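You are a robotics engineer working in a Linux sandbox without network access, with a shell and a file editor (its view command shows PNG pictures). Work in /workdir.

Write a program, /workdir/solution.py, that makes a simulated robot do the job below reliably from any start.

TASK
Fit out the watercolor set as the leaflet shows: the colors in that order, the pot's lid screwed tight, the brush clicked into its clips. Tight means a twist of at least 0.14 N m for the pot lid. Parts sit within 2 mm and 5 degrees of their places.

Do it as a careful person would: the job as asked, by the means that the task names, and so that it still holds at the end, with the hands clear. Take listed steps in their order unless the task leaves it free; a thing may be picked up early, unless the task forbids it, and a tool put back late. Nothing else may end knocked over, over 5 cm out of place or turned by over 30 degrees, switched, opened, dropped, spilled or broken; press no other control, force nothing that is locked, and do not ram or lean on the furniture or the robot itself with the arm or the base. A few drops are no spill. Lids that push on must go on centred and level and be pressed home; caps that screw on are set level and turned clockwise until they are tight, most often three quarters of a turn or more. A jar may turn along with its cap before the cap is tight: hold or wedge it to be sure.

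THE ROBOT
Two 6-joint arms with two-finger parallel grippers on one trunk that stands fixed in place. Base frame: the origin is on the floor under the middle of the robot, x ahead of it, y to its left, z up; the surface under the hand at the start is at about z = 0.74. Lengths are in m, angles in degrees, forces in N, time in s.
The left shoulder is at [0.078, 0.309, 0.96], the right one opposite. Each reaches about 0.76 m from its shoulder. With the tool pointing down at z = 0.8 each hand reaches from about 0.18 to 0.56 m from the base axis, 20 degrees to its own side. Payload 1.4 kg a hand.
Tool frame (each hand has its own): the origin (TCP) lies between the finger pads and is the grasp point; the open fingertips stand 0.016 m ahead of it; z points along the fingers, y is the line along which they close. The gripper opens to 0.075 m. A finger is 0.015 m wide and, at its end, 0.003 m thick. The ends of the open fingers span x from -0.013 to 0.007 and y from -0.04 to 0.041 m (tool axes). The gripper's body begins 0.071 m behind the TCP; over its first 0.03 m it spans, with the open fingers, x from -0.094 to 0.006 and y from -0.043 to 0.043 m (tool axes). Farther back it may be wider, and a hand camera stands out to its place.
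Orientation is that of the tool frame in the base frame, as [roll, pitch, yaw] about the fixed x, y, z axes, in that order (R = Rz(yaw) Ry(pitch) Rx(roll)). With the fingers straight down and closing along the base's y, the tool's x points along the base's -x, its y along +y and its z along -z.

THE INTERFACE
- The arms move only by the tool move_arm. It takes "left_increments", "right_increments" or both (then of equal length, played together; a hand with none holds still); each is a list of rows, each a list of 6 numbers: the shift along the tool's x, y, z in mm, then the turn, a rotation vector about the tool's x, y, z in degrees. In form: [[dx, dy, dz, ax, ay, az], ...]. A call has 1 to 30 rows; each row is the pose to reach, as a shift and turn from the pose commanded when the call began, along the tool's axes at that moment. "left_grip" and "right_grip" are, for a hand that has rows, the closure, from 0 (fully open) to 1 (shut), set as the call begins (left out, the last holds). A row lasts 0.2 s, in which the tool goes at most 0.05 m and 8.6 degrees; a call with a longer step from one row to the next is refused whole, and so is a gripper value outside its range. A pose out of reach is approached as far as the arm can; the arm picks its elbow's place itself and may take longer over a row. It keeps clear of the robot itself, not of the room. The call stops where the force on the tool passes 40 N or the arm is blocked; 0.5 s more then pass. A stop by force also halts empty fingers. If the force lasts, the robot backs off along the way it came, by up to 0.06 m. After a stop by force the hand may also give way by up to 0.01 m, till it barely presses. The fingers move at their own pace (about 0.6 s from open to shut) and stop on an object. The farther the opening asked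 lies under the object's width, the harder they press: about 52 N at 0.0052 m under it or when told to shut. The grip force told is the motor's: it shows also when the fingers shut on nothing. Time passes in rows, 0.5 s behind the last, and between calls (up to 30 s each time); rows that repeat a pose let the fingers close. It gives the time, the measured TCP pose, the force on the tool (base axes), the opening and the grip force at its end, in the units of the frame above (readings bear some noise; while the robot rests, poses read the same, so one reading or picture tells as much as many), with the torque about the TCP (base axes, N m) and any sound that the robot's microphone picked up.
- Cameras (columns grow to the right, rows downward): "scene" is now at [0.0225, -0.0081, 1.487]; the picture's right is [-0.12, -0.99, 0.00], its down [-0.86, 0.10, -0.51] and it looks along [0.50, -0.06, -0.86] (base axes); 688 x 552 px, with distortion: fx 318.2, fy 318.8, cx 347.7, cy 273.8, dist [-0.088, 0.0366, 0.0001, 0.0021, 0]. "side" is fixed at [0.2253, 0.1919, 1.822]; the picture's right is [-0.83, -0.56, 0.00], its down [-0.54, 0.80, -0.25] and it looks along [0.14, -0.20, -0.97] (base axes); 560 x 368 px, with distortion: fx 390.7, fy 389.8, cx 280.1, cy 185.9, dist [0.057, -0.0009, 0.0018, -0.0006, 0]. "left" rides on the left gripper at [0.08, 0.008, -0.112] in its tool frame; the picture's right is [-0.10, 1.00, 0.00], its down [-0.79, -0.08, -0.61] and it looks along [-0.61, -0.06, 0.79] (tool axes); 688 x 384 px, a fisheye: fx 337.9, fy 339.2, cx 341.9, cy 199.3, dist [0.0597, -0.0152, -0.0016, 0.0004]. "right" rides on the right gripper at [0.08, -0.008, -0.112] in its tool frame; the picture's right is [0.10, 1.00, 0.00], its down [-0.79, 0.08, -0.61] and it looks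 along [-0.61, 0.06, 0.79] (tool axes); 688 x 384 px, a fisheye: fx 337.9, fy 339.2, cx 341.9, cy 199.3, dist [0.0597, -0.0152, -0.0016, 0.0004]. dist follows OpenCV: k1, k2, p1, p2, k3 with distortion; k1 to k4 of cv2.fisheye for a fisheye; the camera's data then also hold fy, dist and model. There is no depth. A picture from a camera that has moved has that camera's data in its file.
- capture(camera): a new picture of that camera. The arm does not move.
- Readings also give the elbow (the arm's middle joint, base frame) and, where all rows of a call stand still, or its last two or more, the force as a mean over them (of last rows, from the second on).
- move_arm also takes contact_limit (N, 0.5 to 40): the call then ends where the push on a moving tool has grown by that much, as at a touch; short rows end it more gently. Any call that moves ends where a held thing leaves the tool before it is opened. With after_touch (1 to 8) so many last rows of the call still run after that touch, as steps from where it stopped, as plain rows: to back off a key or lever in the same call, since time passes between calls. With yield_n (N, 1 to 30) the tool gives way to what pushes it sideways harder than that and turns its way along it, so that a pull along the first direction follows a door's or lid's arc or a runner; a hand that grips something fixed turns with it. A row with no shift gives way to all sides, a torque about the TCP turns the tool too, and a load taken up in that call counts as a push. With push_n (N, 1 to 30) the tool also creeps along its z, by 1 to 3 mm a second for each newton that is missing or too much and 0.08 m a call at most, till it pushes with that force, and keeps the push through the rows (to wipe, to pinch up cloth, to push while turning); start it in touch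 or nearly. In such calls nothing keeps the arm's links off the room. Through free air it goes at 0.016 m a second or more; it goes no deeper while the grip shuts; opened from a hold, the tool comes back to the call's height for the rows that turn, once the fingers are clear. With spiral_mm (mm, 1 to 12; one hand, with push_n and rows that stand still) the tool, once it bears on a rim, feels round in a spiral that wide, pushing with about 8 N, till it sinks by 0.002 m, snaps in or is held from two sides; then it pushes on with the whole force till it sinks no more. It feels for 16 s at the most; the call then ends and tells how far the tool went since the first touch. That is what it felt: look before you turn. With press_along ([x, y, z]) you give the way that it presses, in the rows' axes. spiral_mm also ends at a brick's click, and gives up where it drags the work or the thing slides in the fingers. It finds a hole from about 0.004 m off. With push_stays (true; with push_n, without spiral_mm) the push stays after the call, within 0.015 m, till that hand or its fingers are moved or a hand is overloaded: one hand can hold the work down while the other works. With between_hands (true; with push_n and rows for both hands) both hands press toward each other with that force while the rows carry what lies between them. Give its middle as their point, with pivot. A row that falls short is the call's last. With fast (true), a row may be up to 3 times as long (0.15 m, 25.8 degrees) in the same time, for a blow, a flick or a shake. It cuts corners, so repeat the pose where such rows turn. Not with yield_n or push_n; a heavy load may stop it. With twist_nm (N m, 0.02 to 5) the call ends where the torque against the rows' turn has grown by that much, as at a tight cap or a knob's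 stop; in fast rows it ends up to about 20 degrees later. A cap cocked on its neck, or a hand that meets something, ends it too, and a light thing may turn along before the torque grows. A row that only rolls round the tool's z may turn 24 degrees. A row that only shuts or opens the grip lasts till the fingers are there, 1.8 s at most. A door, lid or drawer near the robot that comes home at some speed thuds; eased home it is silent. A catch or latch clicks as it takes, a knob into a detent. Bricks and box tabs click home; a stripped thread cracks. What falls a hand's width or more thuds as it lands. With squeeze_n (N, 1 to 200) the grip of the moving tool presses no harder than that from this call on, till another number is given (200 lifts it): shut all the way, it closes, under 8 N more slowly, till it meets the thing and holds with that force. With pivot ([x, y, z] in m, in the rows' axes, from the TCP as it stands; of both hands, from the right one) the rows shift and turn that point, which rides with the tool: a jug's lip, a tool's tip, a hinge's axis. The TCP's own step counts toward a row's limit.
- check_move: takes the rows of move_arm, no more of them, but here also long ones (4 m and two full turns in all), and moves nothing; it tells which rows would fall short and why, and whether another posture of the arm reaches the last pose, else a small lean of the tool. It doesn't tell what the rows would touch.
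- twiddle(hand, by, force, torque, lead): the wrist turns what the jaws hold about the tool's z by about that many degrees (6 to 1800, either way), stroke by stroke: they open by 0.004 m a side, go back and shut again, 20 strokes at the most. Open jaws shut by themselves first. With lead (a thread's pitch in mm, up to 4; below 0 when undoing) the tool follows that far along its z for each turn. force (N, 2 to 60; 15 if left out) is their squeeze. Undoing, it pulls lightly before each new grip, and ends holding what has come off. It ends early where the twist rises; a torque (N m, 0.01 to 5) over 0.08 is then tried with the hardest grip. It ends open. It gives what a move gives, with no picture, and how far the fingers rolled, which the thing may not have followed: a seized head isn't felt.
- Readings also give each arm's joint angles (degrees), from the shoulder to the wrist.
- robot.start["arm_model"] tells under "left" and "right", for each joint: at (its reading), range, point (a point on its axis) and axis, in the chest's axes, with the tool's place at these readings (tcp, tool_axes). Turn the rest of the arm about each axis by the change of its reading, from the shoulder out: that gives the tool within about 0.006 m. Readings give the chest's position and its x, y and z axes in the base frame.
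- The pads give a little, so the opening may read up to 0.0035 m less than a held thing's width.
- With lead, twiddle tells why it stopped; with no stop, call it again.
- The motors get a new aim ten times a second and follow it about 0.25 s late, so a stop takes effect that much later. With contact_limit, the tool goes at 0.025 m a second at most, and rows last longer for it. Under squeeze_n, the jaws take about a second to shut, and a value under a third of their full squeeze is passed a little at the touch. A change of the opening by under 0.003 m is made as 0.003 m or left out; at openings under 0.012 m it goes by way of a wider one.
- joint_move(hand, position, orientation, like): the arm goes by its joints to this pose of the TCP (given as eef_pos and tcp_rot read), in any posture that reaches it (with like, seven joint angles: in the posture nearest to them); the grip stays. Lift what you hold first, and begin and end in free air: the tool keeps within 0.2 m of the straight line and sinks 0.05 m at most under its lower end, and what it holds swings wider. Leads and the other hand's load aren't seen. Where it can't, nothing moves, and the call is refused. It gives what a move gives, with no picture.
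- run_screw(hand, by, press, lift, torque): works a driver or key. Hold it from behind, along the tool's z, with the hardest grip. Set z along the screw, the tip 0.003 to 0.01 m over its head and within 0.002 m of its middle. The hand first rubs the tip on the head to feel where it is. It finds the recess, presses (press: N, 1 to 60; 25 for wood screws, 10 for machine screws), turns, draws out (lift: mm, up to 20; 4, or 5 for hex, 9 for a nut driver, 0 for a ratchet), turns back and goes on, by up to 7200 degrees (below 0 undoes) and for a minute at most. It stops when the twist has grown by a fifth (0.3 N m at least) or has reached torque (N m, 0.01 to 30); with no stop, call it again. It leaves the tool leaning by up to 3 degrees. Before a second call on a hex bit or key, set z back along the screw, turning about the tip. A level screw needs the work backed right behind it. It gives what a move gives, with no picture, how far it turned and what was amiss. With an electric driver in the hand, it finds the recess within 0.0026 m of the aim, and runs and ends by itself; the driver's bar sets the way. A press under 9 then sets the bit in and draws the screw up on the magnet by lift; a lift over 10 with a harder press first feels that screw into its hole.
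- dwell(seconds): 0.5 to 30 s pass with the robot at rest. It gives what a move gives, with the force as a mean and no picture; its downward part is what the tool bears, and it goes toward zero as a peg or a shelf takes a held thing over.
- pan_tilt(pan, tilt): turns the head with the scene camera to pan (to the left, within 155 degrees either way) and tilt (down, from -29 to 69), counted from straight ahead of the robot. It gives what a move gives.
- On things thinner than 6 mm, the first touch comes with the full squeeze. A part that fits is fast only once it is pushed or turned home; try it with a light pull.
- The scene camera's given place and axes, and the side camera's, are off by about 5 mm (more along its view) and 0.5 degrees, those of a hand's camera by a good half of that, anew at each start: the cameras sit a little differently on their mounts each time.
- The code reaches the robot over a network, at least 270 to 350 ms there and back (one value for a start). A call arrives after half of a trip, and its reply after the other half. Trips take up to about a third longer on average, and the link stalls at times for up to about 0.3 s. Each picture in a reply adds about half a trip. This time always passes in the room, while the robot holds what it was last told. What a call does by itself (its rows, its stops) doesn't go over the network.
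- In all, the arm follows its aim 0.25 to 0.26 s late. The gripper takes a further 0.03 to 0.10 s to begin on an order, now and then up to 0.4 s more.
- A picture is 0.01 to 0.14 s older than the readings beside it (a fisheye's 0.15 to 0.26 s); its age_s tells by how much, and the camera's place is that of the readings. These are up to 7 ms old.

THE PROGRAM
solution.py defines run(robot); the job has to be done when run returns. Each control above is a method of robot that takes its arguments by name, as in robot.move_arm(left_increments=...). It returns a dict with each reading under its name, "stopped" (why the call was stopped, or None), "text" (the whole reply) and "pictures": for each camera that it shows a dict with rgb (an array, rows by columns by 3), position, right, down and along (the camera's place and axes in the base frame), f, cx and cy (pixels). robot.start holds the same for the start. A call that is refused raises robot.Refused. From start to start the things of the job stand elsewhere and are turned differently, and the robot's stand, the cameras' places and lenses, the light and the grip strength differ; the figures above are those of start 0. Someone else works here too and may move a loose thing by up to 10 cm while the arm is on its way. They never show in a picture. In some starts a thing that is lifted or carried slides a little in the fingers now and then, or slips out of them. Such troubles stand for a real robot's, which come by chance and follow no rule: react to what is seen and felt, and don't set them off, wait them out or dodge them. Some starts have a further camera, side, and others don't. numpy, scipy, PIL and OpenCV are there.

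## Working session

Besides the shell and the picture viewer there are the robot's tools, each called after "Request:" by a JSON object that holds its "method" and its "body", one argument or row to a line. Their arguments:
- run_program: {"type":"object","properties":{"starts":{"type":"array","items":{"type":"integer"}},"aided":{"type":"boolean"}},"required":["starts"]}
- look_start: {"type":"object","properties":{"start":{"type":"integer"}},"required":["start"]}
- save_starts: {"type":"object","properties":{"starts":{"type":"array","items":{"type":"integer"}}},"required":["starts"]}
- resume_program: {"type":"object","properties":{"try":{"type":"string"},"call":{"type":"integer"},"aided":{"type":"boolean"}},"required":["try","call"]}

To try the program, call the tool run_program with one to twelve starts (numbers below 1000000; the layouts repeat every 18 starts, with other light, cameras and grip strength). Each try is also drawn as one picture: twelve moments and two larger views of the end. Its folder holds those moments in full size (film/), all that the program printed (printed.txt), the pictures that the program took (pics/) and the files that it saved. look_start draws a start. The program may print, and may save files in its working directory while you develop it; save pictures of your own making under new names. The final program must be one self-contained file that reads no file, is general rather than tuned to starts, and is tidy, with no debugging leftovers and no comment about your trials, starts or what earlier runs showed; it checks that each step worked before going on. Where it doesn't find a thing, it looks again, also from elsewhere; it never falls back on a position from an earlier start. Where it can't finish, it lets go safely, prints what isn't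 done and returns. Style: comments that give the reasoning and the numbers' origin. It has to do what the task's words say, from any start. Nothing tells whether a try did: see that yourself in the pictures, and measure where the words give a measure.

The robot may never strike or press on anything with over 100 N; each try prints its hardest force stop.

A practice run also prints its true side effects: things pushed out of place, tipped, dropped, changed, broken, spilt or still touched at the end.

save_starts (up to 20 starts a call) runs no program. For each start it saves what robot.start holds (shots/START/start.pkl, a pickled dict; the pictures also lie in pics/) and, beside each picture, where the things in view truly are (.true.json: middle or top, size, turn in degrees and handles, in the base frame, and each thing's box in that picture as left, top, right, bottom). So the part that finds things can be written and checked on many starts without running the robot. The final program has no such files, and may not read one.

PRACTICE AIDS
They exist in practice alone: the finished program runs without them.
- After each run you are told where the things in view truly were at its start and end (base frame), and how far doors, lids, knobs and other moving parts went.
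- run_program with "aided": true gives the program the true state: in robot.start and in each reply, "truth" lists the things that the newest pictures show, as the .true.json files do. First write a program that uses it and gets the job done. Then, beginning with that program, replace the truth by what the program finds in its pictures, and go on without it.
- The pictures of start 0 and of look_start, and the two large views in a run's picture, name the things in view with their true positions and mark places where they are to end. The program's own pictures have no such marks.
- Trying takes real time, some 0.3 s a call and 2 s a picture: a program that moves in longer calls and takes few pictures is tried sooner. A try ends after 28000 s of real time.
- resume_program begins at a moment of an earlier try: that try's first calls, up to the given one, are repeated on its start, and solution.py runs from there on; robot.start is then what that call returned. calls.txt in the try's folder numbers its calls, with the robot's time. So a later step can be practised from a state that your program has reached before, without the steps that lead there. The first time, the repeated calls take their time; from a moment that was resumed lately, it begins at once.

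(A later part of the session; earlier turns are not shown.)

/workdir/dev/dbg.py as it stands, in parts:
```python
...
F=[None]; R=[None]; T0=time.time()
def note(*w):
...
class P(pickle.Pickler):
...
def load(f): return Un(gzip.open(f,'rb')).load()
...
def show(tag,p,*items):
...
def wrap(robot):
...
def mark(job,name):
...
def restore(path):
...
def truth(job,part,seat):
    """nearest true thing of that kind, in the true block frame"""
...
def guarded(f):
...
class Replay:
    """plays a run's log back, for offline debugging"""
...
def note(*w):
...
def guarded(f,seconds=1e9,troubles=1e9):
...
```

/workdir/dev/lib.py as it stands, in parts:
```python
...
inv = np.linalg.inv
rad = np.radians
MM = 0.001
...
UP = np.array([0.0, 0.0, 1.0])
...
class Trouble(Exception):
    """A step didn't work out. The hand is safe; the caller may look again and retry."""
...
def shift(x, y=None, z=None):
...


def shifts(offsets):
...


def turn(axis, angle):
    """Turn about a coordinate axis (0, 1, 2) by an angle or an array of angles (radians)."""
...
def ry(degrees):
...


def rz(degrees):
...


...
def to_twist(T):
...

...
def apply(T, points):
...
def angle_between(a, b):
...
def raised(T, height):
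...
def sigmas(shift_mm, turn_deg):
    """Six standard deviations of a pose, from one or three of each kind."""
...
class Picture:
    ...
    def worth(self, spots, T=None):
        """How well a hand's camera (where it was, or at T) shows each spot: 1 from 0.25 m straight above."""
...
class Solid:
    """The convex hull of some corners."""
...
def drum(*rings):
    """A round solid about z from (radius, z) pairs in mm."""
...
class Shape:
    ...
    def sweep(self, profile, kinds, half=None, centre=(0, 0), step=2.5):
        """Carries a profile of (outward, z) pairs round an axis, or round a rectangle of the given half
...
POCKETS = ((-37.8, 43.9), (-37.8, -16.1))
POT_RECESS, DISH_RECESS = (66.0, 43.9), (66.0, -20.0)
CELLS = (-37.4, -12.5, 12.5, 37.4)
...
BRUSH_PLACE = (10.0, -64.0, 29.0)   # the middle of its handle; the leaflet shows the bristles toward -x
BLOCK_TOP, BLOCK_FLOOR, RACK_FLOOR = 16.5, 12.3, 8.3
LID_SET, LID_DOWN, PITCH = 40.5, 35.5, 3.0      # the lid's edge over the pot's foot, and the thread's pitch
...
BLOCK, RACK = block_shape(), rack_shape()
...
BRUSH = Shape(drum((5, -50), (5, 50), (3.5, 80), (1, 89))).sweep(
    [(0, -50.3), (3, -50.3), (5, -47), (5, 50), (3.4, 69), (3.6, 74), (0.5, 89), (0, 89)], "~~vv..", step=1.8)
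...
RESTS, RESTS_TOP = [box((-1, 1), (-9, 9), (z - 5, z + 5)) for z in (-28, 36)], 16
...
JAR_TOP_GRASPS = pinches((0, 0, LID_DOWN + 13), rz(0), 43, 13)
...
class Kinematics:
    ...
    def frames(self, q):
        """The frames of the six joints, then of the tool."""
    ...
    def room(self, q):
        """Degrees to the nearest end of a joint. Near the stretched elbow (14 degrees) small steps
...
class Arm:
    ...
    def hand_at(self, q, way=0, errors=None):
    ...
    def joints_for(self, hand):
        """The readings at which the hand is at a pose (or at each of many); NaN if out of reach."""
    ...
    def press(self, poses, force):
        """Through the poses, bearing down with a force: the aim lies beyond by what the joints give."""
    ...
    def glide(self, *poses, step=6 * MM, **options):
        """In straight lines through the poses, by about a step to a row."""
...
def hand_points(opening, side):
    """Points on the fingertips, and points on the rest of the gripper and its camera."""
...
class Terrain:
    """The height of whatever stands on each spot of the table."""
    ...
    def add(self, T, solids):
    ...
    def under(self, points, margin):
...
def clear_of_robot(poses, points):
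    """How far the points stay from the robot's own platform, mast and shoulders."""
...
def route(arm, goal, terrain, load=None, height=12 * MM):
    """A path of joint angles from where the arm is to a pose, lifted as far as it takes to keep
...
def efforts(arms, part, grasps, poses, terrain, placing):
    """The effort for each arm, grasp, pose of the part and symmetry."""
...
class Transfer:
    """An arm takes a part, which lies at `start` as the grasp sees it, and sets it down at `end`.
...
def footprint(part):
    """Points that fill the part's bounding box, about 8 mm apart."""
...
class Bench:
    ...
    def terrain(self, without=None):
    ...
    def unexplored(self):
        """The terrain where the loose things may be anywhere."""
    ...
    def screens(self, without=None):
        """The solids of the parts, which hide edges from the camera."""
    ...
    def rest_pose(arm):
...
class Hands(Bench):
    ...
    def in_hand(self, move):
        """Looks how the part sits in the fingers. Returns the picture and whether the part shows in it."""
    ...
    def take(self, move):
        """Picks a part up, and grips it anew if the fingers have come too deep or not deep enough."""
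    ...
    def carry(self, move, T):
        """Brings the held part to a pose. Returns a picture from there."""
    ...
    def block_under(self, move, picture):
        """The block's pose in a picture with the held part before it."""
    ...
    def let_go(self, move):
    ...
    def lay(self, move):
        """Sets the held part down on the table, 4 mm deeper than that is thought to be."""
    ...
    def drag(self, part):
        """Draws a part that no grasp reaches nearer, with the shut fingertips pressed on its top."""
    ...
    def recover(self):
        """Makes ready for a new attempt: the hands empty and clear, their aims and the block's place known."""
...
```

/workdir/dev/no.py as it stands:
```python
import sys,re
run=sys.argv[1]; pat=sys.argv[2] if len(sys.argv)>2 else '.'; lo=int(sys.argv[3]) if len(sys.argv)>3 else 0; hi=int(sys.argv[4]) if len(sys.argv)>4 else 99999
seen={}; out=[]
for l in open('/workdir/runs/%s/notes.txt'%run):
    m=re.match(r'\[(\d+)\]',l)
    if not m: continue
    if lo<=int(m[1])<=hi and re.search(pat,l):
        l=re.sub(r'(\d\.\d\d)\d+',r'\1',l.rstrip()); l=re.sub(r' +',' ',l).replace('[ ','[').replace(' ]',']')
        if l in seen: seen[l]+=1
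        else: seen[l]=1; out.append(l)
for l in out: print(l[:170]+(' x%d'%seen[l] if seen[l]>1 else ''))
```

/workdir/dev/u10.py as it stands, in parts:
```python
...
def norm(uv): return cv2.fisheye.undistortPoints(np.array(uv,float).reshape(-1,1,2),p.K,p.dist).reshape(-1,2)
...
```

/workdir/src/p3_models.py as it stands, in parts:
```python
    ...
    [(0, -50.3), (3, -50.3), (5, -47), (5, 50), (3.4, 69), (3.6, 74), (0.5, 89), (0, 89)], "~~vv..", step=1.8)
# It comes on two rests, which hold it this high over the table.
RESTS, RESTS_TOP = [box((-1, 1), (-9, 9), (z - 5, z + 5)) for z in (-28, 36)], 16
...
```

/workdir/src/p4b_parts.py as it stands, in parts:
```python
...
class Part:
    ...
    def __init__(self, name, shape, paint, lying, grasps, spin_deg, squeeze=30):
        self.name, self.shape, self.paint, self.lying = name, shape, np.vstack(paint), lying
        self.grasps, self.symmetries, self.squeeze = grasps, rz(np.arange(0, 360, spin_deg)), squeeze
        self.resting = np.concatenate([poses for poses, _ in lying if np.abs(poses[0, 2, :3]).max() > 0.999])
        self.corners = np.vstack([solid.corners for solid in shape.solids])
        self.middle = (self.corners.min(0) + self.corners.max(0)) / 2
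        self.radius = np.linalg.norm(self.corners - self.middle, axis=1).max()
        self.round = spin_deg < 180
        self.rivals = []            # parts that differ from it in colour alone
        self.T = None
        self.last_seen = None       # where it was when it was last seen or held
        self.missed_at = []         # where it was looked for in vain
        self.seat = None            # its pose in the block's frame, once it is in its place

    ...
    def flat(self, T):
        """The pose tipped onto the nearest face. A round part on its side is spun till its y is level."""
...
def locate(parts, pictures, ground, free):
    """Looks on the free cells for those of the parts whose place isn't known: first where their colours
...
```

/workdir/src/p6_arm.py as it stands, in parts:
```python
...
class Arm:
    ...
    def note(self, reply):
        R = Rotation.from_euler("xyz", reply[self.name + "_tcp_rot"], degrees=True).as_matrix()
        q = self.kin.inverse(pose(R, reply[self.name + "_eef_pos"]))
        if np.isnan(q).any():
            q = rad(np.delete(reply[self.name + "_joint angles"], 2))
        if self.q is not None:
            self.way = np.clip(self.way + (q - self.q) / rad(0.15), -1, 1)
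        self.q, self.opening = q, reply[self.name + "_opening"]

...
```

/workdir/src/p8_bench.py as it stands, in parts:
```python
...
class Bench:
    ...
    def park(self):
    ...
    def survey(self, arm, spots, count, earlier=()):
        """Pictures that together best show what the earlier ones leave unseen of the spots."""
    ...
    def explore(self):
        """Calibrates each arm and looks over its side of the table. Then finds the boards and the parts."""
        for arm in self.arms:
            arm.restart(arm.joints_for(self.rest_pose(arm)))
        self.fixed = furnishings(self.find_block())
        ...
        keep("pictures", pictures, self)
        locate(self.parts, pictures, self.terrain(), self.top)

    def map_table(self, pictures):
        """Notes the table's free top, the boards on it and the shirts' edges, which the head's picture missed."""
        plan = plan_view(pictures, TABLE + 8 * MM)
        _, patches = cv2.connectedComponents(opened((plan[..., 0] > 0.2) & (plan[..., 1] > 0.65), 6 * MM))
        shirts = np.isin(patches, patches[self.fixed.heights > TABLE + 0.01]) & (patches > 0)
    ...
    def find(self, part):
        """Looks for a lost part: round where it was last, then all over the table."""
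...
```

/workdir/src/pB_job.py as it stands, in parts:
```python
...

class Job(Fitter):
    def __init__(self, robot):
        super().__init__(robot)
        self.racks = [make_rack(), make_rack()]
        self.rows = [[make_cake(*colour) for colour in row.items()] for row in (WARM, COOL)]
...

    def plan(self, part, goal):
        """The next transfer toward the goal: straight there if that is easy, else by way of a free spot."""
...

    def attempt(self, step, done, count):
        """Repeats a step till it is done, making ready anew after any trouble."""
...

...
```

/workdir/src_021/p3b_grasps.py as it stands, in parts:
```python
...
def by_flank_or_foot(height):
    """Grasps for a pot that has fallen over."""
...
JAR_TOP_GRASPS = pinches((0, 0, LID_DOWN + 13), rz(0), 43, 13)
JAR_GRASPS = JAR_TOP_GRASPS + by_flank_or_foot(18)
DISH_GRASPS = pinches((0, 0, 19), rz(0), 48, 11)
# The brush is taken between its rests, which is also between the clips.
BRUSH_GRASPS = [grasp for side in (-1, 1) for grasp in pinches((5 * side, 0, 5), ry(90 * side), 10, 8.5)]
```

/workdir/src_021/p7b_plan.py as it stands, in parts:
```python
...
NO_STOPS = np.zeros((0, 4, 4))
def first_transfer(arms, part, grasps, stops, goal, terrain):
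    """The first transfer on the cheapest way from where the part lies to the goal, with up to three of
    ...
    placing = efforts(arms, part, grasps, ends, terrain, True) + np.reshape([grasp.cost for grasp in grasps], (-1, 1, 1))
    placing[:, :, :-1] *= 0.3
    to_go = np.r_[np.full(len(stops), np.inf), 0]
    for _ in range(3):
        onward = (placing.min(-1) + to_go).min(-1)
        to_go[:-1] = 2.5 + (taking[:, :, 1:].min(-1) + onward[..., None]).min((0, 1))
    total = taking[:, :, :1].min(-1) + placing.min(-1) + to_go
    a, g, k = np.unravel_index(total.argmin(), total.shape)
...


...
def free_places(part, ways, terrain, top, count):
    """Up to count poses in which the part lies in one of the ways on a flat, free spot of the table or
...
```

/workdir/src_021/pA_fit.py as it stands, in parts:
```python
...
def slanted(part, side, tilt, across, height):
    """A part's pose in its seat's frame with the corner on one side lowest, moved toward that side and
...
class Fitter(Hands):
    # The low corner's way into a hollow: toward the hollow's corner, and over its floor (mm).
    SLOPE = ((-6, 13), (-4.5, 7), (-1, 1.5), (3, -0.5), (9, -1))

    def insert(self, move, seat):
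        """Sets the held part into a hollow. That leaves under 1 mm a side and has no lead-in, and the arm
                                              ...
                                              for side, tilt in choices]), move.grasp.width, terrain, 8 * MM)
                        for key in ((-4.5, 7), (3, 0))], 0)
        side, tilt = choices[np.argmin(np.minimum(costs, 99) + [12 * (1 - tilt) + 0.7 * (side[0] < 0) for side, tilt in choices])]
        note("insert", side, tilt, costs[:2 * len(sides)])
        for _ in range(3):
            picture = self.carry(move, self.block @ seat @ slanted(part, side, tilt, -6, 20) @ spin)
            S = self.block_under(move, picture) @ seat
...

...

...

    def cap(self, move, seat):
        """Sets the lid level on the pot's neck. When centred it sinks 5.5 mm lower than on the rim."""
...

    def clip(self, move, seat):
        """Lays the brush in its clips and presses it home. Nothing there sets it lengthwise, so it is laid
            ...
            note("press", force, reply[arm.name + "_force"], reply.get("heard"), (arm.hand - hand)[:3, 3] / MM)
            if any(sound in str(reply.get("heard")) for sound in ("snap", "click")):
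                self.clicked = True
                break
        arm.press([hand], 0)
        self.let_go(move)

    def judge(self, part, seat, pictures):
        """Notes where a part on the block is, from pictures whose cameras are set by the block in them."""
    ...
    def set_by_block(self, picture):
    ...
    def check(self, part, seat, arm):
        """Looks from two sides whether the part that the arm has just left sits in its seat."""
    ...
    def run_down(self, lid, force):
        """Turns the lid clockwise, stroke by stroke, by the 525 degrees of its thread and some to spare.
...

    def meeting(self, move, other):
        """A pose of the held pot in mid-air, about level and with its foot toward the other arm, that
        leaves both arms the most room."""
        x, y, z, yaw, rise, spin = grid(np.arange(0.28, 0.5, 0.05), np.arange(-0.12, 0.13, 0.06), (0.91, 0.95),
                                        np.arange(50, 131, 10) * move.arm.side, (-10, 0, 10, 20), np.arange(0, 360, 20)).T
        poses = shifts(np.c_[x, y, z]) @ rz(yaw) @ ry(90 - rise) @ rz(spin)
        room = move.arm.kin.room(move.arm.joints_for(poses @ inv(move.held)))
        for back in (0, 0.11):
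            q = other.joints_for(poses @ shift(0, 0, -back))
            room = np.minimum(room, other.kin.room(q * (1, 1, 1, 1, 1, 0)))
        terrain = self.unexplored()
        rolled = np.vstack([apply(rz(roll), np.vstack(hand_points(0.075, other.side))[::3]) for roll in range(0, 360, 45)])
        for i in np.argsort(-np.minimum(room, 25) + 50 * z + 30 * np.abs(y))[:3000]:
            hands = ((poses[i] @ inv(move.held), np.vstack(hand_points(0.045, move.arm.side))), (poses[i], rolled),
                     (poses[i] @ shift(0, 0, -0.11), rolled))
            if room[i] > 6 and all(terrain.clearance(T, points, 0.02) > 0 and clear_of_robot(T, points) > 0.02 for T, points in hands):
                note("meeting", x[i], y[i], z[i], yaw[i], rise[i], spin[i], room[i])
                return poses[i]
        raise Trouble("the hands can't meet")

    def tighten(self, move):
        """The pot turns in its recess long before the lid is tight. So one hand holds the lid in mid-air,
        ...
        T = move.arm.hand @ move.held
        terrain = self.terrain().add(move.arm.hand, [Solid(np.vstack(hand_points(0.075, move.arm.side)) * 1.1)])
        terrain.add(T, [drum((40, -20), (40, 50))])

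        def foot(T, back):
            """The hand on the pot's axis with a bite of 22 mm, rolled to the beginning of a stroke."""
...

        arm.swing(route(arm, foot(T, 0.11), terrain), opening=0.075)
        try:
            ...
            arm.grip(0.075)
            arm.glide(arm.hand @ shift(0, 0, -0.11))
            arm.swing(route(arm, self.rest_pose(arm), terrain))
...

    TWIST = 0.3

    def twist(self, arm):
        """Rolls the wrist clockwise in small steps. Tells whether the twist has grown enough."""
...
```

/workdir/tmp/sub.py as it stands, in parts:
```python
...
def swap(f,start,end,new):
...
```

```bash
cd /workdir/dev; cat tt.py | head -30; ls ../shots | head -30; cat > xo.py <<'E'
import sys,glob,json
from dbg import *
import dbg
dbg.F[0]=sys.stdout
R[0]=Replay('021_start3')
job=restore('../runs/021_start3/ck_1229.pkl')
job.load=None
jar=job.jar
for s in range(18):
    f=glob.glob('../shots/%d/**/*scene*.true.json'%s,recursive=True)
    if not f: continue
    t=json.load(open(f[0])); t=t if isinstance(t,list) else t['things']
    b=[x for x in t if 'block' in x['name']][0]
    B=shift(*b['centre'][:2],.74)@rz(b['yaw']); T=B@shift(np.r_[POT_RECESS,BLOCK_FLOOR]*MM)
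    c=efforts(job.arms,jar,JAR_TOP_GRASPS,T[None],Terrain().add(B,BLOCK.solids),False)[:,:,0].min(-1)
    print(s,np.array(b['centre'][:2])*1e3,b['yaw'],T[:2,3]*1e3,'L',c[0,3:9],'R',c[1,3:9])
E
OMP_NUM_THREADS=1 python xo.py
```

```text
"""true poses in the block's frame: tt.py run names calls..."""
from dbg import *
from kin0 import readlog
import sys
L=readlog('../runs/'+sys.argv[1]); names=sys.argv[2].split(','); want=set(map(int,sys.argv[3:]))
for name,kw,r in L:
    if r.get('n') in want:
        T=r.get('truth') or []; b=[t for t in T if 'block' in t['name']]
        B=shift(*b[0]['centre'][:2],.74)@rz(b[0]['yaw']) if b else shift(0,0,.74)
        for t in T:
            c=apply(inv(B),np.array(t['centre']))*1e3
            if any(n in t['name'] for n in names) and 'board' not in t['name'] and (not b or np.abs(c[:2]).max()<115): print(r['n'],t['name'],c,'yaw',(t['yaw']-(b[0]['yaw'] if b else 0)+90)%180-90,'tilt',t['tilt'],t['foot_top_z'])
0
1
10
11
12
13
14
15
16
17
2
3
4
5
6
7
8
9
0 [ 464. -128.] 179.0 [ 397.2 -170.7] L [inf inf inf inf 1.1 1.7] R [0.  0.  0.2 0.5 1.1 1.7]
1 [ 576. -112.] -93.0 [ 616.4 -180.2] L [inf inf inf inf inf inf] R [inf inf inf inf 1.1 1.7]
2 [530. -95.] -90.0 [ 573.9 -161. ] L [inf inf inf inf inf inf] R [0.1 2.6 inf 0.5 1.1 1.7]
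3 [461. -51.] 102.0 [404.3   4.4] L [0.  0.  0.2 0.5 1.1 1.7] R [0.  0.  0.2 0.5 1.1 1.7]
4 [405. -85.] 83.0 [369.5 -14.1] L [0.  0.  0.2 0.5 1.1 1.7] R [0.  0.  0.2 0.5 1.1 1.7]
5 [448.  -7.] -176.0 [385.2 -55.4] L [0.  0.  0.2 0.5 1.1 1.7] R [0.  0.  0.2 0.5 1.1 1.7]
6 [516. -53.] -6.0 [586.2 -16.2] L [inf inf inf inf inf 1.7] R [inf inf inf inf inf 1.7]
7 [ 536. -106.] -96.0 [ 572.8 -176.2] L [inf inf inf inf inf inf] R [0.2 1.2 inf 0.5 1.1 1.7]
8 [432. -13.] -97.0 [467.5 -83.9] L [1.1 inf inf inf 1.1 1.7] R [0.  0.  0.2 0.5 1.1 1.7]
9 [555.  -7.] -175.0 [493.1 -56.5] L [0.6 inf inf inf 1.1 1.7] R [0.  0.  0.2 0.5 1.1 1.7]
10 [554.  -8.] -97.0 [589.5 -78.9] L [inf inf inf inf inf inf] R [inf inf inf inf 1.4 1.7]
11 [370.  -6.] -78.0 [426.7 -61.4] L [0.  0.  0.2 0.5 1.1 1.7] R [0.  0.  0.2 0.5 1.1 1.7]
12 [508. -80.] 9.0 [566.3 -26.3] L [inf inf inf inf inf 1.7] R [inf inf inf inf 1.9 1.7]
13 [574.  15.] -90.0 [617.9 -51. ] L [inf inf inf inf inf inf] R [inf inf inf inf inf inf]
14 [448. -58.] -85.0 [ 497.5 -119.9] L [inf inf inf inf inf 1.7] R [0.  0.  0.2 0.5 1.1 1.7]
15 [ 470. -106.] -91.0 [ 512.7 -172.8] L [inf inf inf inf inf inf] R [0.  0.  0.2 0.5 1.1 1.7]
16 [ 500. -163.] -88.0 [ 546.2 -227.4] L [inf inf inf inf inf inf] R [0.  0.  0.2 0.5 1.1 1.7]
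17 [ 409. -101.] 15.0 [461.4 -41.5] L [0.  0.  0.7 0.5 1.1 1.7] R [0.  0.  0.2 0.5 1.1 1.7]
```

```bash
cd /workdir/dev; cat > xo.py <<'E'
import sys,glob,json
from dbg import *
import dbg
dbg.F[0]=sys.stdout
R[0]=Replay('021_start3')
job=restore('../runs/021_start3/ck_1229.pkl')
job.load=None
jar=job.jar
rng=np.random.default_rng(0)
arm,other=job.arms[1],job.arms[0]
n=300000
x,y,z,yaw,tilt,spin=rng.uniform((.22,-.25,.88,0,0,0),(.58,.25,1.2,360,150,360),(n,6)).T
poses=shifts(np.c_[x,y,z])@rz(yaw)@ry(tilt)@rz(spin)
r2=99
for back in (0,0.07):
    q = other.joints_for(poses @ shift(0, 0, -back))
    r2 = np.minimum(r2, other.kin.room(q * (1, 1, 1, 1, 1, 0)))
k=np.flatnonzero(r2>5)
for g,lean in zip(JAR_TOP_GRASPS,(-42, -30, -20, -10, 0, 8, 16, 24, 30, 36, 41, 45, 49, 52)):
    r1=arm.kin.room(arm.joints_for(poses[k]@g.hand)); room=np.minimum(r1,r2[k])
    for zmax in (.98,1.2):
        i=k[np.argmax(room-99*(z[k]>zmax))]
        print(lean,zmax,(room[z[k]<zmax]>10).sum(),'room %.0f'%room[k==i][0],np.array([x[i]*1e3,y[i]*1e3,z[i]*1e3,yaw[i],tilt[i],spin[i]]).round(),np.degrees(arm.joints_for(poses[i]@g.hand)).round(),np.degrees(other.joints_for(poses[i])).round())
print(np.degrees(arm.kin.low),np.degrees(arm.kin.high))
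E
OMP_NUM_THREADS=1 python xo.py
```

```text
-42 0.98 179 room 25 [418. 122. 889. 267. 127. 184.] [ 34.  46. 117. -62.  40. -13.] [  4.  30. 113.  33.  37.  88.]
-42 1.2 766 room 29 [ 314.   89. 1195.  307.  118.  264.] [ 41.  -2. 132. -59.  51. -56.] [ 21. -27. 104.  41.  62.  80.]
-30 0.98 47 room 21 [541. 229. 978. 295. 123. 245.] [ 36.  78.  55. -67.  44. -37.] [-9. 34. 82. 40. 37. 50.]
-30 1.2 297 room 26 [ 354.   41. 1163.  286.  120.  233.] [ 29.  -6. 135. -53.  38. -35.] [21. -8. 99. 40. 46. 93.]
-20 0.98 6 room 17 [575. 206. 891. 284. 118. 238.] [ 32.  95.  37. -66.  40. -34.] [-7. 58. 63. 45. 29. 45.]
-20 1.2 77 room 18 [ 440.   -4. 1162.  274.  116.  240.] [ 18.   6. 130. -69.  35. -36.] [21. 22. 66. 48. 35. 77.]
-10 0.98 0 room 9 [439. 250. 905. 283. 109. 157.] [ 37.  87.  43. -64.  23.  44.] [-19.  35. 115.  45.  21.  95.]
-10 1.2 8 room 18 [ 288.  -32. 1187.  262.  118.  181.] [ 16. -24. 150. -70.  31.  28.] [ 36.  -6.  96.  45.  38. 137.]
0 0.98 0 room 9 [439. 250. 905. 283. 109. 157.] [ 38.  95.  35. -77.  31.  55.] [-19.  35. 115.  45.  21.  95.]
0 1.2 2 room 11 [ 253.  -47. 1140.  259.   83.  109.] [ 11. -34. 132.  12.  24.  50.] [ 48. -15. 148. -59.  38. -99.]
8 0.98 0 room 6 [ 270. -174.  891.  258.   95.  341.] [-28.  55. 135.  77.  18.  22.] [ 54.  38. 120. -65.  42.  14.]
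8 1.2 1 room 11 [ 253.  -47. 1140.  259.   83.  109.] [ 12. -41. 139.   2.  32.  59.] [ 48. -15. 148. -59.  38. -99.]
16 0.98 2 room 13 [ 226. -191.  929.  243.  103.  355.] [-51.  45. 155.  66.  25.   9.] [ 59.  29. 111. -31.  34. -14.]
16 1.2 15 room 16 [ 289.  -61. 1107.  267.   81.   23.] [  6. -21. 124.  48.  28.  96.] [ 44.  -8. 140. -59.  43. -12.]
24 0.98 12 room 16 [ 270. -174.  891.  258.   95.  341.] [-28.  33. 140.  62.  28.  51.] [ 54.  38. 120. -65.  42.  14.]
24 1.2 95 room 22 [ 301.  -79. 1137.  267.   79.   36.] [  4. -20. 111.  59.  37.  84.] [ 46.  -6. 134. -58.  45. -23.]
30 0.98 31 room 21 [ 270. -174.  891.  258.   95.  341.] [-27.  27. 140.  60.  33.  58.] [ 54.  38. 120. -65.  42.  14.]
30 1.2 185 room 22 [ 301.  -79. 1137.  267.   79.   36.] [  6. -22. 109.  61.  44.  87.] [ 46.  -6. 134. -58.  45. -23.]
36 0.98 63 room 21 [ 270. -174.  891.  258.   95.  341.] [-25.  22. 140.  60.  37.  64.] [ 54.  38. 120. -65.  42.  14.]
36 1.2 299 room 24 [ 361.  -34. 1138.  280.   87.   74.] [ 10. -14. 123.   3.  38.  81.] [ 40. -12. 135. -41.  50. -71.]
41 0.98 95 room 21 [ 269. -186.  929.  275.   97.   22.] [-26.  11. 137.  59.  33.  34.] [ 65.  25. 129. -60.  70. -24.]
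41 1.2 424 room 26 [ 344.  -86. 1111.  275.   90.   51.] [  2. -19. 123.  31.  38.  82.] [ 47.  -5. 127. -36.  52. -51.]
45 0.98 137 room 24 [ 279. -145.  912.  271.  104.  353.] [-14.  21. 132.  60.  36.  59.] [ 56.  22. 129. -49.  58.  -1.]
45 1.2 546 room 31 [ 344.  -86. 1111.  275.   90.   51.] [  3. -21. 123.  31.  43.  84.] [ 47.  -5. 127. -36.  52. -51.]
49 0.98 171 room 27 [ 279. -145.  912.  271.  104.  353.] [-13.  18. 133.  59.  39.  62.] [ 56.  22. 129. -49.  58.  -1.]
49 1.2 678 room 31 [ 417.   11. 1135.  292.   91.   60.] [16.  6. 99. 19. 43. 84.] [ 33. -12. 128. -28.  55. -61.]
52 0.98 201 room 28 [ 413. -246.  946.  266.   97.   25.] [-25.  16. 115.  46.  40.  60.] [ 50.  47.  86. -37.  47. -31.]
52 1.2 768 room 31 [ 417.   11. 1135.  292.   91.   60.] [ 17.   4. 100.  19.  47.  84.] [ 33. -12. 128. -28.  55. -61.]
[-148.  -88.    2.  -88.    2. -118.] [173. 118. 175.  88. 178. 118.]
```

```bash
cd /workdir/dev; python tt.py 021_start3 pot 1113 1115 1118 1123 1126 1131 1134 1139 1142 1159 1162 1167; python no.py 021_start3 'in clips|press|TRUE travel|TRUE brush|JUDGE brush|PLAN brush' | cut -c1-200 | head -50; ls ../runs | grep -E '^02'
```

```text
1113 water pot [66.4 43.1 36. ] yaw 17.0 tilt 0 [0.753, 0.799]
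1113 pot lid [65.2 42.4 85. ] yaw 72.0 tilt 12 [0.812, 0.837]
1115 water pot [66.4 43.1 36. ] yaw 17.0 tilt 1 [0.753, 0.799]
1115 pot lid [68.4 42.7 62. ] yaw 73.0 tilt 15 [0.788, 0.816]
1118 water pot [65.6 44.3 36. ] yaw 16.0 tilt 0 [0.753, 0.799]
1118 pot lid [69.8 44.5 85. ] yaw 73.0 tilt 14 [0.812, 0.839]
1123 water pot [65.4 43.3 36. ] yaw 18.0 tilt 1 [0.753, 0.8]
1123 pot lid [66.6 44.1 63. ] yaw 73.0 tilt 16 [0.788, 0.817]
1126 water pot [65.4 43.3 36. ] yaw 18.0 tilt 0 [0.753, 0.799]
1126 pot lid [67.  46.1 80. ] yaw 73.0 tilt 15 [0.806, 0.834]
1131 water pot [65.4 43.3 36. ] yaw 19.0 tilt 1 [0.753, 0.799]
1131 pot lid [67.6 43.9 63. ] yaw 73.0 tilt 17 [0.788, 0.818]
1134 water pot [65.4 43.3 36. ] yaw 19.0 tilt 0 [0.753, 0.799]
1134 pot lid [68.8 44.7 86. ] yaw 73.0 tilt 16 [0.812, 0.841]
1139 water pot [65.4 43.3 36. ] yaw 21.0 tilt 0 [0.753, 0.799]
1139 pot lid [67.4 42.9 63. ] yaw 73.0 tilt 17 [0.788, 0.818]
1142 water pot [65.4 43.3 36. ] yaw 21.0 tilt 0 [0.753, 0.799]
1159 water pot [65.4 43.3 36. ] yaw 21.0 tilt 0 [0.753, 0.799]
1159 pot lid [66.4 43.1 88. ] yaw 70.0 tilt 6 [0.819, 0.838]
1162 water pot [65.4 43.3 36. ] yaw 22.0 tilt 1 [0.753, 0.799]
1162 pot lid [66.6 44.1 62. ] yaw 71.0 tilt 12 [0.789, 0.814]
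1167 water pot [66.4 43.1 36. ] yaw 22.0 tilt 0 [0.753, 0.799]
1167 pot lid [66.4 43.1 59. ] yaw 72.0 tilt 0 [0.793, 0.806]
[161] pressed [-9. 5.7 -7.6] [2.1, -2.3, -0.2]
[2195] PLAN brush right w 10 lean 20 20 cost 0.3 last
[2220] in clips 0.34 [2.4 -3.7 0.2] [2.8 1.2 6.5]
[2220] TRUE brush [-0.8 -1.2 6.] tilt 16 yaw 0.0 [0.76, 0.78]
020_start11
020_start14
020_start17
020_start3
020_start5
020_start8
021_start11
021_start3
021_start5
021_start8
022_start0
022_start1
022_start10
022_start11
022_start2
022_start3
022_start4
022_start5
022_start6
022_start7
022_start8
022_start9
```

```bash
cd /workdir; cat > tmp/e1.py <<'E'
import sys; sys.path.insert(0,'tmp'); from sub import *
sub('pA_fit.py','SLOPE = ((-6, 13), (-4.5, 7), (-1, 1.5), (3, -0.5), (9, -1))','SLOPE = ((-5, 13), (-3, 6), (-3, -2.5), (3, -3), (8, -3))')
swap('pA_fit.py','''        for _ in range(3):
            picture = self.carry(move, self.block @ seat @ slanted''','''    def cap(''','''        for attempt in range(4):
            picture = self.carry(move, self.block @ seat @ slanted(part, side, tilt, -5, 20) @ spin)
            S = self.block_under(move, picture) @ seat
            show("hover", picture, (BLOCK, S @ inv(seat), self.screens()))
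            keys = [(tilt, *key) for key in self.SLOPE] + [(0, 6, -3), (0, 2, -3)]
            arm.glide(*[S @ slanted(part, side, *key) @ spin @ inv(move.held) for key in keys], step=2.5 * MM)
            note("level", to_twist(inv(S @ spin) @ arm.hand @ move.held) / sigmas(1, 1), arm.reply[arm.name + "_force"])
            picture, _ = self.in_hand(move)
            S = self.block_under(move, picture) @ seat
            off = apply(inv(S) @ arm.hand @ move.held, part.middle) - part.middle
            note("set", off / MM)
            truth(self, part, seat)
            if np.abs(off[:2]).max() < (2.5 + 0.5 * attempt) * MM and off[2] < 3.5 * MM:
                return self.let_go(move)
            arm.glide(raised(arm.hand, 0.018), step=4 * MM)
        raise Trouble("the %s doesn't go in" % part.name)

''')
sub('pA_fit.py',"for key in ((-4.5, 7), (3, 0))], 0)","for key in ((-3, 6), (3, 0))], 0)")
sub('pA_fit.py','''            if any(sound in str(reply.get("heard")) for sound in ("snap", "click")):
                self.clicked = True
                break
''','''            if any(sound in str(reply.get("heard")) for sound in ("snap", "click")):
                self.clicked = True
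                reply = arm.press([hand], force + 5)
                note("press", force + 5, reply[arm.name + "_force"], reply.get("heard"), (arm.hand - hand)[:3, 3] / MM)
                break
        truth(self, part, seat)
''')
swap('pA_fit.py','    def meeting(','    def tighten(','''    def meeting(self, move, other):
        """A pose of the held pot, well over the table, in which the other hand can come to its foot along
        its axis and which leaves both arms the most room. Random poses are bred toward that."""
        low, high = np.array([(0.28, -0.15, 0.98, -180, 60, -180), (0.44, 0.15, 1.14, 180, 130, 180)])
        tries = self.chance.uniform(low, high, (60000, 6))
        for spread in (0.1, 0.05, 0.02, 0):
            poses = shifts(tries[:, :3]) @ rz(tries[:, 3]) @ ry(tries[:, 4]) @ rz(tries[:, 5])
            room = move.arm.kin.room(move.arm.joints_for(poses @ inv(move.held)))
            for back in (0, self.STANDOFF):
                room = np.minimum(room, other.kin.room(other.joints_for(poses @ shift(0, 0, -back)) * (1, 1, 1, 1, 1, 0)))
            best = np.argsort(-room)[:50]
            tries = np.repeat(tries[best], 200, 0)
            tries = np.clip(tries + self.chance.normal(size=tries.shape) * spread * (high - low), low, high)
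        note("meeting", poses[best[0], :3, 3] / MM, poses[best[0], :3, 2], room[best[0]])
        if room[best[0]] < 5:
            raise Trouble("the hands can't meet")
        return poses[best[0]]

''')
sub('pA_fit.py','''        terrain = self.terrain().add(move.arm.hand, [Solid(np.vstack(hand_points(0.075, move.arm.side)) * 1.1)])
        terrain.add(T, [drum((40, -20), (40, 50))])
''','''        terrain = self.unexplored()
''')
sub('pA_fit.py',"foot(T, 0.11), terrain)","foot(T, self.STANDOFF), terrain)")
sub('pA_fit.py',"arm.glide(arm.hand @ shift(0, 0, -0.11))","arm.glide(arm.hand @ shift(0, 0, -self.STANDOFF))")
sub('pA_fit.py',"    TWIST = 0.3\n","    TWIST = 0.3\n    STANDOFF = 0.085\n")
sub('p3b_grasps.py','''JAR_GRASPS = JAR_TOP_GRASPS + by_flank_or_foot(18)''','''JAR_GRASPS = JAR_TOP_GRASPS + by_flank_or_foot(18)
# The wrists can't bend far enough for the hands to face each other, so for tightening the lid's hand leans.
JAR_LEANING_GRASPS = [grasp for grasp in JAR_TOP_GRASPS if angle_between(grasp.hand[:3, 2], -UP) > 29]''')
sub('pB_job.py','JAR_TOP_GRASPS','JAR_LEANING_GRASPS')
sub('p3_models.py','''# It comes on two rests''','''BRUSH.sweep([(0, -50), (3.8, -50), (4.5, -47)], "^", step=0.7)      # its end tells where it is lengthwise
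# It comes on two rests''')
E
python tmp/e1.py; python build.py; cd dev; cat > xo.py <<'E'
import sys,glob,json
from dbg import *
import dbg
from scipy.spatial import cKDTree
dbg.F[0]=sys.stdout
R[0]=Replay('021_start3')
job=restore('../runs/021_start3/ck_1229.pkl')
job.load=None; job.chance=np.random.default_rng(0)
jar=job.jar
def links(arm,q):
    F=arm.kin.frames(q); P=np.array([T[:3,3] for T in F[1:6]]); s=np.linspace(0,1,8)[:,None,None]
    return (P[:-1]+s*(P[1:]-P[:-1])).reshape(-1,3)
for arm,other in (job.arms,job.arms[::-1]):
  for g in JAR_LEANING_GRASPS:
    move=Transfer(jar,arm,g,None,None,True,0); t=time.time()
    T=job.meeting(move,other); t=time.time()-t
    hand=T@shift(0,0,6*MM-job.STANDOFF); hand=hand@turn(2,-rad(70)-other.joints_for(hand)[5]*other.kin.sign[5])
    other.q=other.joints_for(job.rest_pose(other)); other.opening=.075
    path=np.vstack([other.q,route(other,hand,job.unexplored())])
    fine=np.vstack([np.linspace(a,b,5) for a,b in zip(path,path[1:])])
    held=np.vstack([apply(T@g.hand,np.vstack(hand_points(.043,arm.side))),apply(T,footprint(jar))])
    pts=apply(other.hand_at(fine),np.vstack(hand_points(.075,other.side)))
    d=cKDTree(held).query(pts.reshape(-1,3))[0].reshape(len(fine),-1).min(1)
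    qa=arm.joints_for(T@g.hand)
    rolled=np.vstack([apply(T@shift(0,0,.006)@rz(r),np.vstack(hand_points(.075,other.side))) for r in range(0,360,20)])
    print(arm.name,'%.0f'%angle_between(g.hand[:3,2],-UP),'t %.1f'%t,np.degrees(qa).round(),np.degrees(path[-1]).round(),'gap %.0f end %.0f'%(d.min()*1e3,d[-1]*1e3),'robot %.0f %.0f'%(clear_of_robot(np.eye(4),rolled)*1e3,clear_of_robot(np.eye(4),held)*1e3),
      'hands %.0f'%(cKDTree(held[:-len(footprint(jar))]).query(rolled)[0].min()*1e3),'links %.0f'%(cKDTree(links(other,path[-1])).query(rolled)[0].min()*1e3))
E
OMP_NUM_THREADS=1 python xo.py
```

```text
2329 lines
[1229] meeting [ 319.8  -58.9 1130.3] [ 0.4  0.8 -0.5] 31.044521699398178
left 42 t 0.5 [ 37. -13. 137. -38.  43. -45.] [ 28. -30. 104.  52.  60. -55.] gap 64 end 64 robot 99 143 hands 17 links 78
[1229] meeting [ 303.3   97.1 1137.5] [0.1 1.  0.1] 26.119460290673544
left 30 t 0.5 [ 12. -30. 108.  56.  38. -90.] [ 42. -19. 145. -41.  49. -72.] gap 64 end 64 robot 92 66 hands 19 links 78
[1229] meeting [ 349.4   75.5 1136.9] [0.1 1.  0.2] 25.70833730291948
left 30 t 0.5 [ 5. -7. 96. 62. 38. 75.] [ 33.  -6. 147. -65.  42. -71.] gap 64 end 64 robot 138 149 hands 19 links 78
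[1229] meeting [ 402.8   64.3 1136.4] [0.2 1.  0.2] 28.575789841867884
left 36 t 0.4 [ 7.  4. 85. 57. 41. 71.] [ 29.  -1. 141. -64.  43. -71.] gap 64 end 64 robot 162 194 hands 19 links 78
[1229] meeting [ 408.8   78.8 1118.2] [0.2 1.  0.2] 30.742446966556013
left 41 t 0.5 [ 5.  4. 87. 57. 43. 70.] [ 31.   1. 140. -62.  46. -71.] gap 64 end 64 robot 157 199 hands 19 links 78
[1229] meeting [ 372.1  118.2 1133. ] [0.1 1.  0.2] 32.5730202875722
left 45 t 0.5 [ -2. -15. 104.  48.  45.  70.] [ 38.   0. 137. -58.  47. -70.] gap 64 end 64 robot 155 128 hands 19 links 78
[1229] meeting [ 395.3  124.8 1084.4] [0.2 1.  0.1] 34.51420253705917
left 49 t 0.4 [ -2.  -4. 102.  52.  47.  70.] [ 38.   7. 136. -58.  49. -70.] gap 64 end 64 robot 135 171 hands 19 links 77
[1229] meeting [ 420.4  104.4 1109.5] [0.3 1.  0.1] 35.952233552508226
left 52 t 0.4 [ 2. -1. 95. 48. 48. 71.] [ 35.   3. 134. -53.  50. -70.] gap 64 end 64 robot 156 192 hands 19 links 78
[1229] meeting [ 365.2   54.  1132.9] [ 0.4 -0.8 -0.5] 32.5623988757095
right 42 t 0.4 [ 32.   0. 135. -54.  46. -46.] [  9. -16.  98.  53.  45.  70.] gap 64 end 65 robot 141 176 hands 17 links 87
[1229] meeting [ 305.    69.3 1139.8] [ 0.4 -0.8 -0.5] 26.382192682594475
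right 30 t 0.5 [ 36.  -5. 141. -61.  40. -42.] [  5. -30. 109.  55.  40.  70.] gap 62 end 65 robot 82 128 hands 19 links 87
[1229] meeting [ 289.1 -115.1 1136. ] [-0.1 -1.   0.2] 24.559709513950402
right 30 t 0.5 [ -5. -27. 115.  62.  37.  74.] [ 34.   2. 132. -67.  31.  74.] gap 65 end 65 robot 97 59 hands 19 links 75
[1229] meeting [ 285.2  -71.7 1140. ] [ 0.1 -1.   0. ] 27.244733624198343
right 36 t 0.5 [  6. -24. 114.  58.  39.  88.] [ 29. -16. 136. -39.  32.  71.] gap 65 end 65 robot 82 84 hands 19 links 79
[1229] meeting [ 365.3 -106.8 1119.4] [ 0.1 -1.   0.1] 29.78997176674145
right 41 t 0.5 [ -1.  -7. 101.  58.  42.  71.] [ 29.   6. 128. -60.  36.  72.] gap 65 end 65 robot 145 141 hands 19 links 78
[1229] meeting [ 356.7 -113.4 1135.1] [ 0.1 -1.   0.1] 31.613263411360773
right 45 t 0.5 [ -2. -12. 103.  55.  44.  71.] [ 31.   2. 126. -53.  38.  72.] gap 64 end 64 robot 146 123 hands 19 links 79
[1229] meeting [ 417.9  -82.  1140. ] [ 0.2 -1.   0.1] 33.97130922199173
right 49 t 0.5 [ 4.  3. 87. 52. 46. 71.] [ 24.   5. 123. -52.  38.  72.] gap 64 end 64 robot 177 192 hands 19 links 81
[1229] meeting [ 420.7 -108.5 1120.4] [ 0.2 -1.   0.1] 35.44280032200433
right 52 t 0.5 [ 0.  1. 92. 51. 48. 69.] [ 27.  10. 121. -55.  40.  72.] gap 64 end 64 robot 164 186 hands 19 links 81
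```

```bash
cd /workdir; cat > tmp/e2.py <<'E'
import sys; sys.path.insert(0,'tmp'); from sub import *
sub('pA_fit.py','(0.28, -0.15, 0.98, -180, 60, -180)','(0.34, -0.15, 0.98, -180, 60, -180)')
sub('p6_arm.py','''        self.q, self.opening = q, reply[self.name + "_opening"]''','''        self.q, self.opening, self.clock = q, reply[self.name + "_opening"], reply["clock"]''')
sub('p4b_parts.py','''        self.seat = None            # its pose''','''        self.setbacks = 0           # how often handling it has gone wrong
        self.seat = None            # its pose''')
sub('p7b_plan.py','''    placing[:, :, :-1] *= 0.3
''','''    placing[:, :, :-1] *= 0.3
    # Each setback shuffles the costs more, so that what has failed isn't tried over and over.
    chance = np.random.default_rng(part.setbacks)
    for costs in (taking[:, :, :1], placing[:, :, -1:]):
        costs += 0.6 * part.setbacks * chance.random((len(arms), len(grasps), 1, 1))
''')
sub('p8_bench.py','''        locate(self.parts, pictures, self.terrain(), self.top)

    def map_table''','''        locate(self.parts, pictures, self.terrain(), self.top)
        for part in self.parts:
            if part.shape is BRUSH and part.T is not None and part.centre[2] > self.fixed.under(part.centre, 0) + 9 * MM:
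                self.fixed.add(part.flat(part.T), RESTS)

    def map_table''')
swap('pB_job.py','    def attempt(',None,'''    def attempt(self, step, done, count, part):
        """Repeats a step on a part till it is done, making ready anew after any trouble."""
        for _ in range(count):
            if done() or max(arm.clock for arm in self.arms) > self.PATIENCE:
                break
            try:
                self.recover()
                step()
            except Trouble as trouble:
                part.setbacks += 1
                note("TROUBLE", trouble)
        return done()

    def advance(self, part, goal):
        """Brings a part a step nearer to a goal. On the last step it is left in the hand, and the
        transfer is returned."""
        if part.T is None:
            self.find(part)
        move = self.plan(part, goal)
        if move is None:
            return self.drag(part)
        note("PLAN", part.name, move.arm.name, "w %.0f lean %.0f %.0f cost %.1f" % (move.grasp.width / MM, angle_between((move.start @ move.grasp.hand)[:3, 2], -UP),
             angle_between((move.end @ move.grasp.hand)[:3, 2], -UP), move.cost), "last" if move.last else move.end[:3, 3] / MM)
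        self.take(move)
        return move if move.last else self.lay(move)

    def intruder(self, part, goal):
        """A loose part that lies where another is to go."""
        for other in self.parts:
            if other is not part and other.T is not None and other.seat is None:
                if Terrain().add(other.T, other.shape.solids).under(apply(goal, footprint(part)), 0).max() > goal[2, 3]:
                    return other

    def install(self, part, seat, fit_in):
        """Gets a part into its seat (block's frame)."""
        def step():
            other = self.intruder(part, self.block @ seat)
            if other is not None:
                move = self.advance(other, free_places(other, other.resting, self.terrain(), self.top, 1)[0])
                return move and self.lay(move)
            move = self.advance(part, self.block @ seat)
            if move is not None:
                fit_in(move, seat)
                self.check(part, seat, move.arm)
                part.setbacks += part.seat is None

        mark(self, part.name)
        return self.attempt(step, lambda: part.seat is not None, 12, part)

    def screw_on(self, seat):
        """Puts the pot in its seat, the lid on the pot, and runs the lid down its thread."""
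        pot, lid = self.pot, self.lid

        def down():
            return lid.seat is not None and lid.seat[2, 3] < (BLOCK_FLOOR + LID_DOWN + 2) * MM

        for force in (12, 16, 20):
            if not (self.install(pot, seat, self.insert) and self.install(lid, raised(pot.seat, LID_SET * MM), self.cap)):
                return
            mark(self, "run_down")
            self.attempt(lambda: self.run_down(lid, force), lambda: lid.seat is None or down(), 2, lid)
            if down():
                self.parts = [self.jar if part is pot else part for part in self.parts if part is not lid]
                self.jar.T, self.jar.seat = pot.T, pot.seat
                return

    def close_pot(self, seat):
        """Leaves the pot in its seat with its lid screwed tight."""
        jar = self.jar

        def step():
            if self.install(jar, seat, self.insert):
                mark(self, "tighten")
                move = first_transfer(self.arms, jar, JAR_LEANING_GRASPS, NO_STOPS, jar.T, self.terrain(jar))
                if move is None:
                    raise Trouble("no hand can lift the pot by its lid")
                self.take(move)
                try:
                    self.tighten(move)
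                except Trouble as trouble:
                    if self.load.arm.astray:
                        raise
                    note("TROUBLE", trouble)
                self.insert(move, seat)
                self.check(jar, seat, move.arm)

        if jar not in self.parts:
            self.screw_on(seat)
        if jar in self.parts:
            self.attempt(step, lambda: self.tight, 4, jar)
            self.install(jar, seat, self.insert)

    def fit_out(self):
        """The leaflet's steps: racks, warm cakes, cool cakes, pot, lid, dish, brush. What is done is passed over."""
        def hollow(centre):
            return shift(np.r_[centre, BLOCK_FLOOR] * MM)

        # Either rack fits either pocket.
        for rack, centre in zip(self.racks, POCKETS):
            self.install(rack, hollow(centre), self.insert)
        for rack, row in zip(self.racks, self.rows):
            for cake, x in zip(row, CELLS):
                if rack.seat is not None:
                    self.install(cake, rack.seat @ shift(x * MM, 0, RACK_FLOOR * MM), self.insert)
        self.close_pot(hollow(POT_RECESS))
        self.install(self.dish, hollow(DISH_RECESS), self.insert)
        if not self.clicked:
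            self.brush.seat = None
        self.install(self.brush, shift(np.array(BRUSH_PLACE) * MM) @ ry(-90), self.clip)

    def review(self):
        """Looks the whole set over once more. A cake that sits right shows that its rack does."""
        self.recover()
        mark(self, "review")
        seated = [part for part in self.parts if part.seat is not None and part not in self.racks]
        spots = np.array([self.block[:3, 3]] + [part.centre for part in seated])
        arm = min(self.arms, key=lambda arm: np.linalg.norm(self.block[:3, 3] - arm.kin.foot))
        pictures = [self.set_by_block(picture) for picture in self.survey(arm, spots, 4)]
        for part in seated:
            self.judge(part, part.seat, sorted(pictures, key=lambda picture: picture.worth(part.centre[None])[0])[-3:])

    def undone(self):
        """What is left of the job."""
        left = ["the %s isn't in its place" % part.name for part in self.parts if part.seat is None]
        return left + ["the lid isn't tight"] * (not self.tight) + ["the brush hasn't clicked in"] * (not self.clicked)

    def finish(self):
        """Sets down whatever is held, and takes the hands away."""
        for _ in range(4):
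            try:
                self.recover()
                return self.park()
            except Trouble:
                continue


def run(robot):
    job = Job(robot)
    try:
        job.explore()
        for _ in range(3):
            job.fit_out()
            try:
                job.review()
            except Trouble as trouble:
                note("TROUBLE", trouble)
                continue
            if not job.undone():
                break
    except Trouble as trouble:
        print("Stopped:", trouble)
    finally:
        job.finish()
    print("Not done: " + "; ".join(job.undone()) if job.undone() else "The set is fitted out.")
''')
sub('pB_job.py','''class Job(Fitter):
''','''class Job(Fitter):
    PATIENCE = 7000     # seconds after which nothing more is tried; the job takes about 1500

''')
E
python tmp/e2.py; python build.py; cat build.py; cat > solution.py <<'E'
import sys; sys.path.insert(0,'/workdir/dev')
from dbg import *
def run(robot):
    def go():
        job=Job(wrap(robot)); job.explore(); job.fit_out(); job.review(); job.finish(); note('UNDONE',job.undone())
    guarded(go,3600,14)
E
sed -n 1,60p dev/kin0.py | grep -n -A25 'class Log'; df -h /workdir | tail -1; du -sh runs
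```

```text
2410 lines
import glob,sys
parts=sorted(glob.glob('/workdir/src/p*.py'))
s='\n\n\n'.join(open(p).read().strip('\n') for p in parts)+'\n'
open('/workdir/dev/lib.py','w').write(s)
if len(sys.argv)>1: open('/workdir/solution.py','w').write(s)
print(len(s.splitlines()),'lines')
39:class Log:
40-    def __init__(s,robot):
41-        s.r=robot; s.start=robot.start; s.Refused=robot.Refused; s.f=open('log.pkl','wb'); s.n=0
42-        pickle.dump(('start',{},robot.start),s.f); s.f.flush()
43-    def __getattr__(s,name):
44-        def f(**kw):
45-            s.n+=1
46-            r=getattr(s.r,name)(**kw)
47-            s.last=r; s.clock=r.get("clock",getattr(s,"__dict__").get("clock")); rr=dict(r); rr['pictures']={k:{a:b for a,b in v.items() if a!='rgb'} for k,v in r['pictures'].items()}; rr['n']=s.n
48-            pickle.dump((name,kw,rr),s.f); s.f.flush()
49-            return r
50-        return f
51-def readlog(d):
52-    out=[]
53-    with open(d+'/log.pkl','rb') as f:
54-        while True:
55-            try: out.append(pickle.load(f))
56-            except EOFError: return out
57-def shots(d):
58-    """list of (call number, camera name, cam dict with file, last reading)"""
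59-    import glob
60-    fs=sorted([f for f in glob.glob(d+'/pics/*.png') if not os.path.basename(f).startswith('000_')],key=lambda f:int(os.path.basename(f).split('_')[0]))
/dev/vda        252G  6.5G   75G   8% /
4.8G	runs
```

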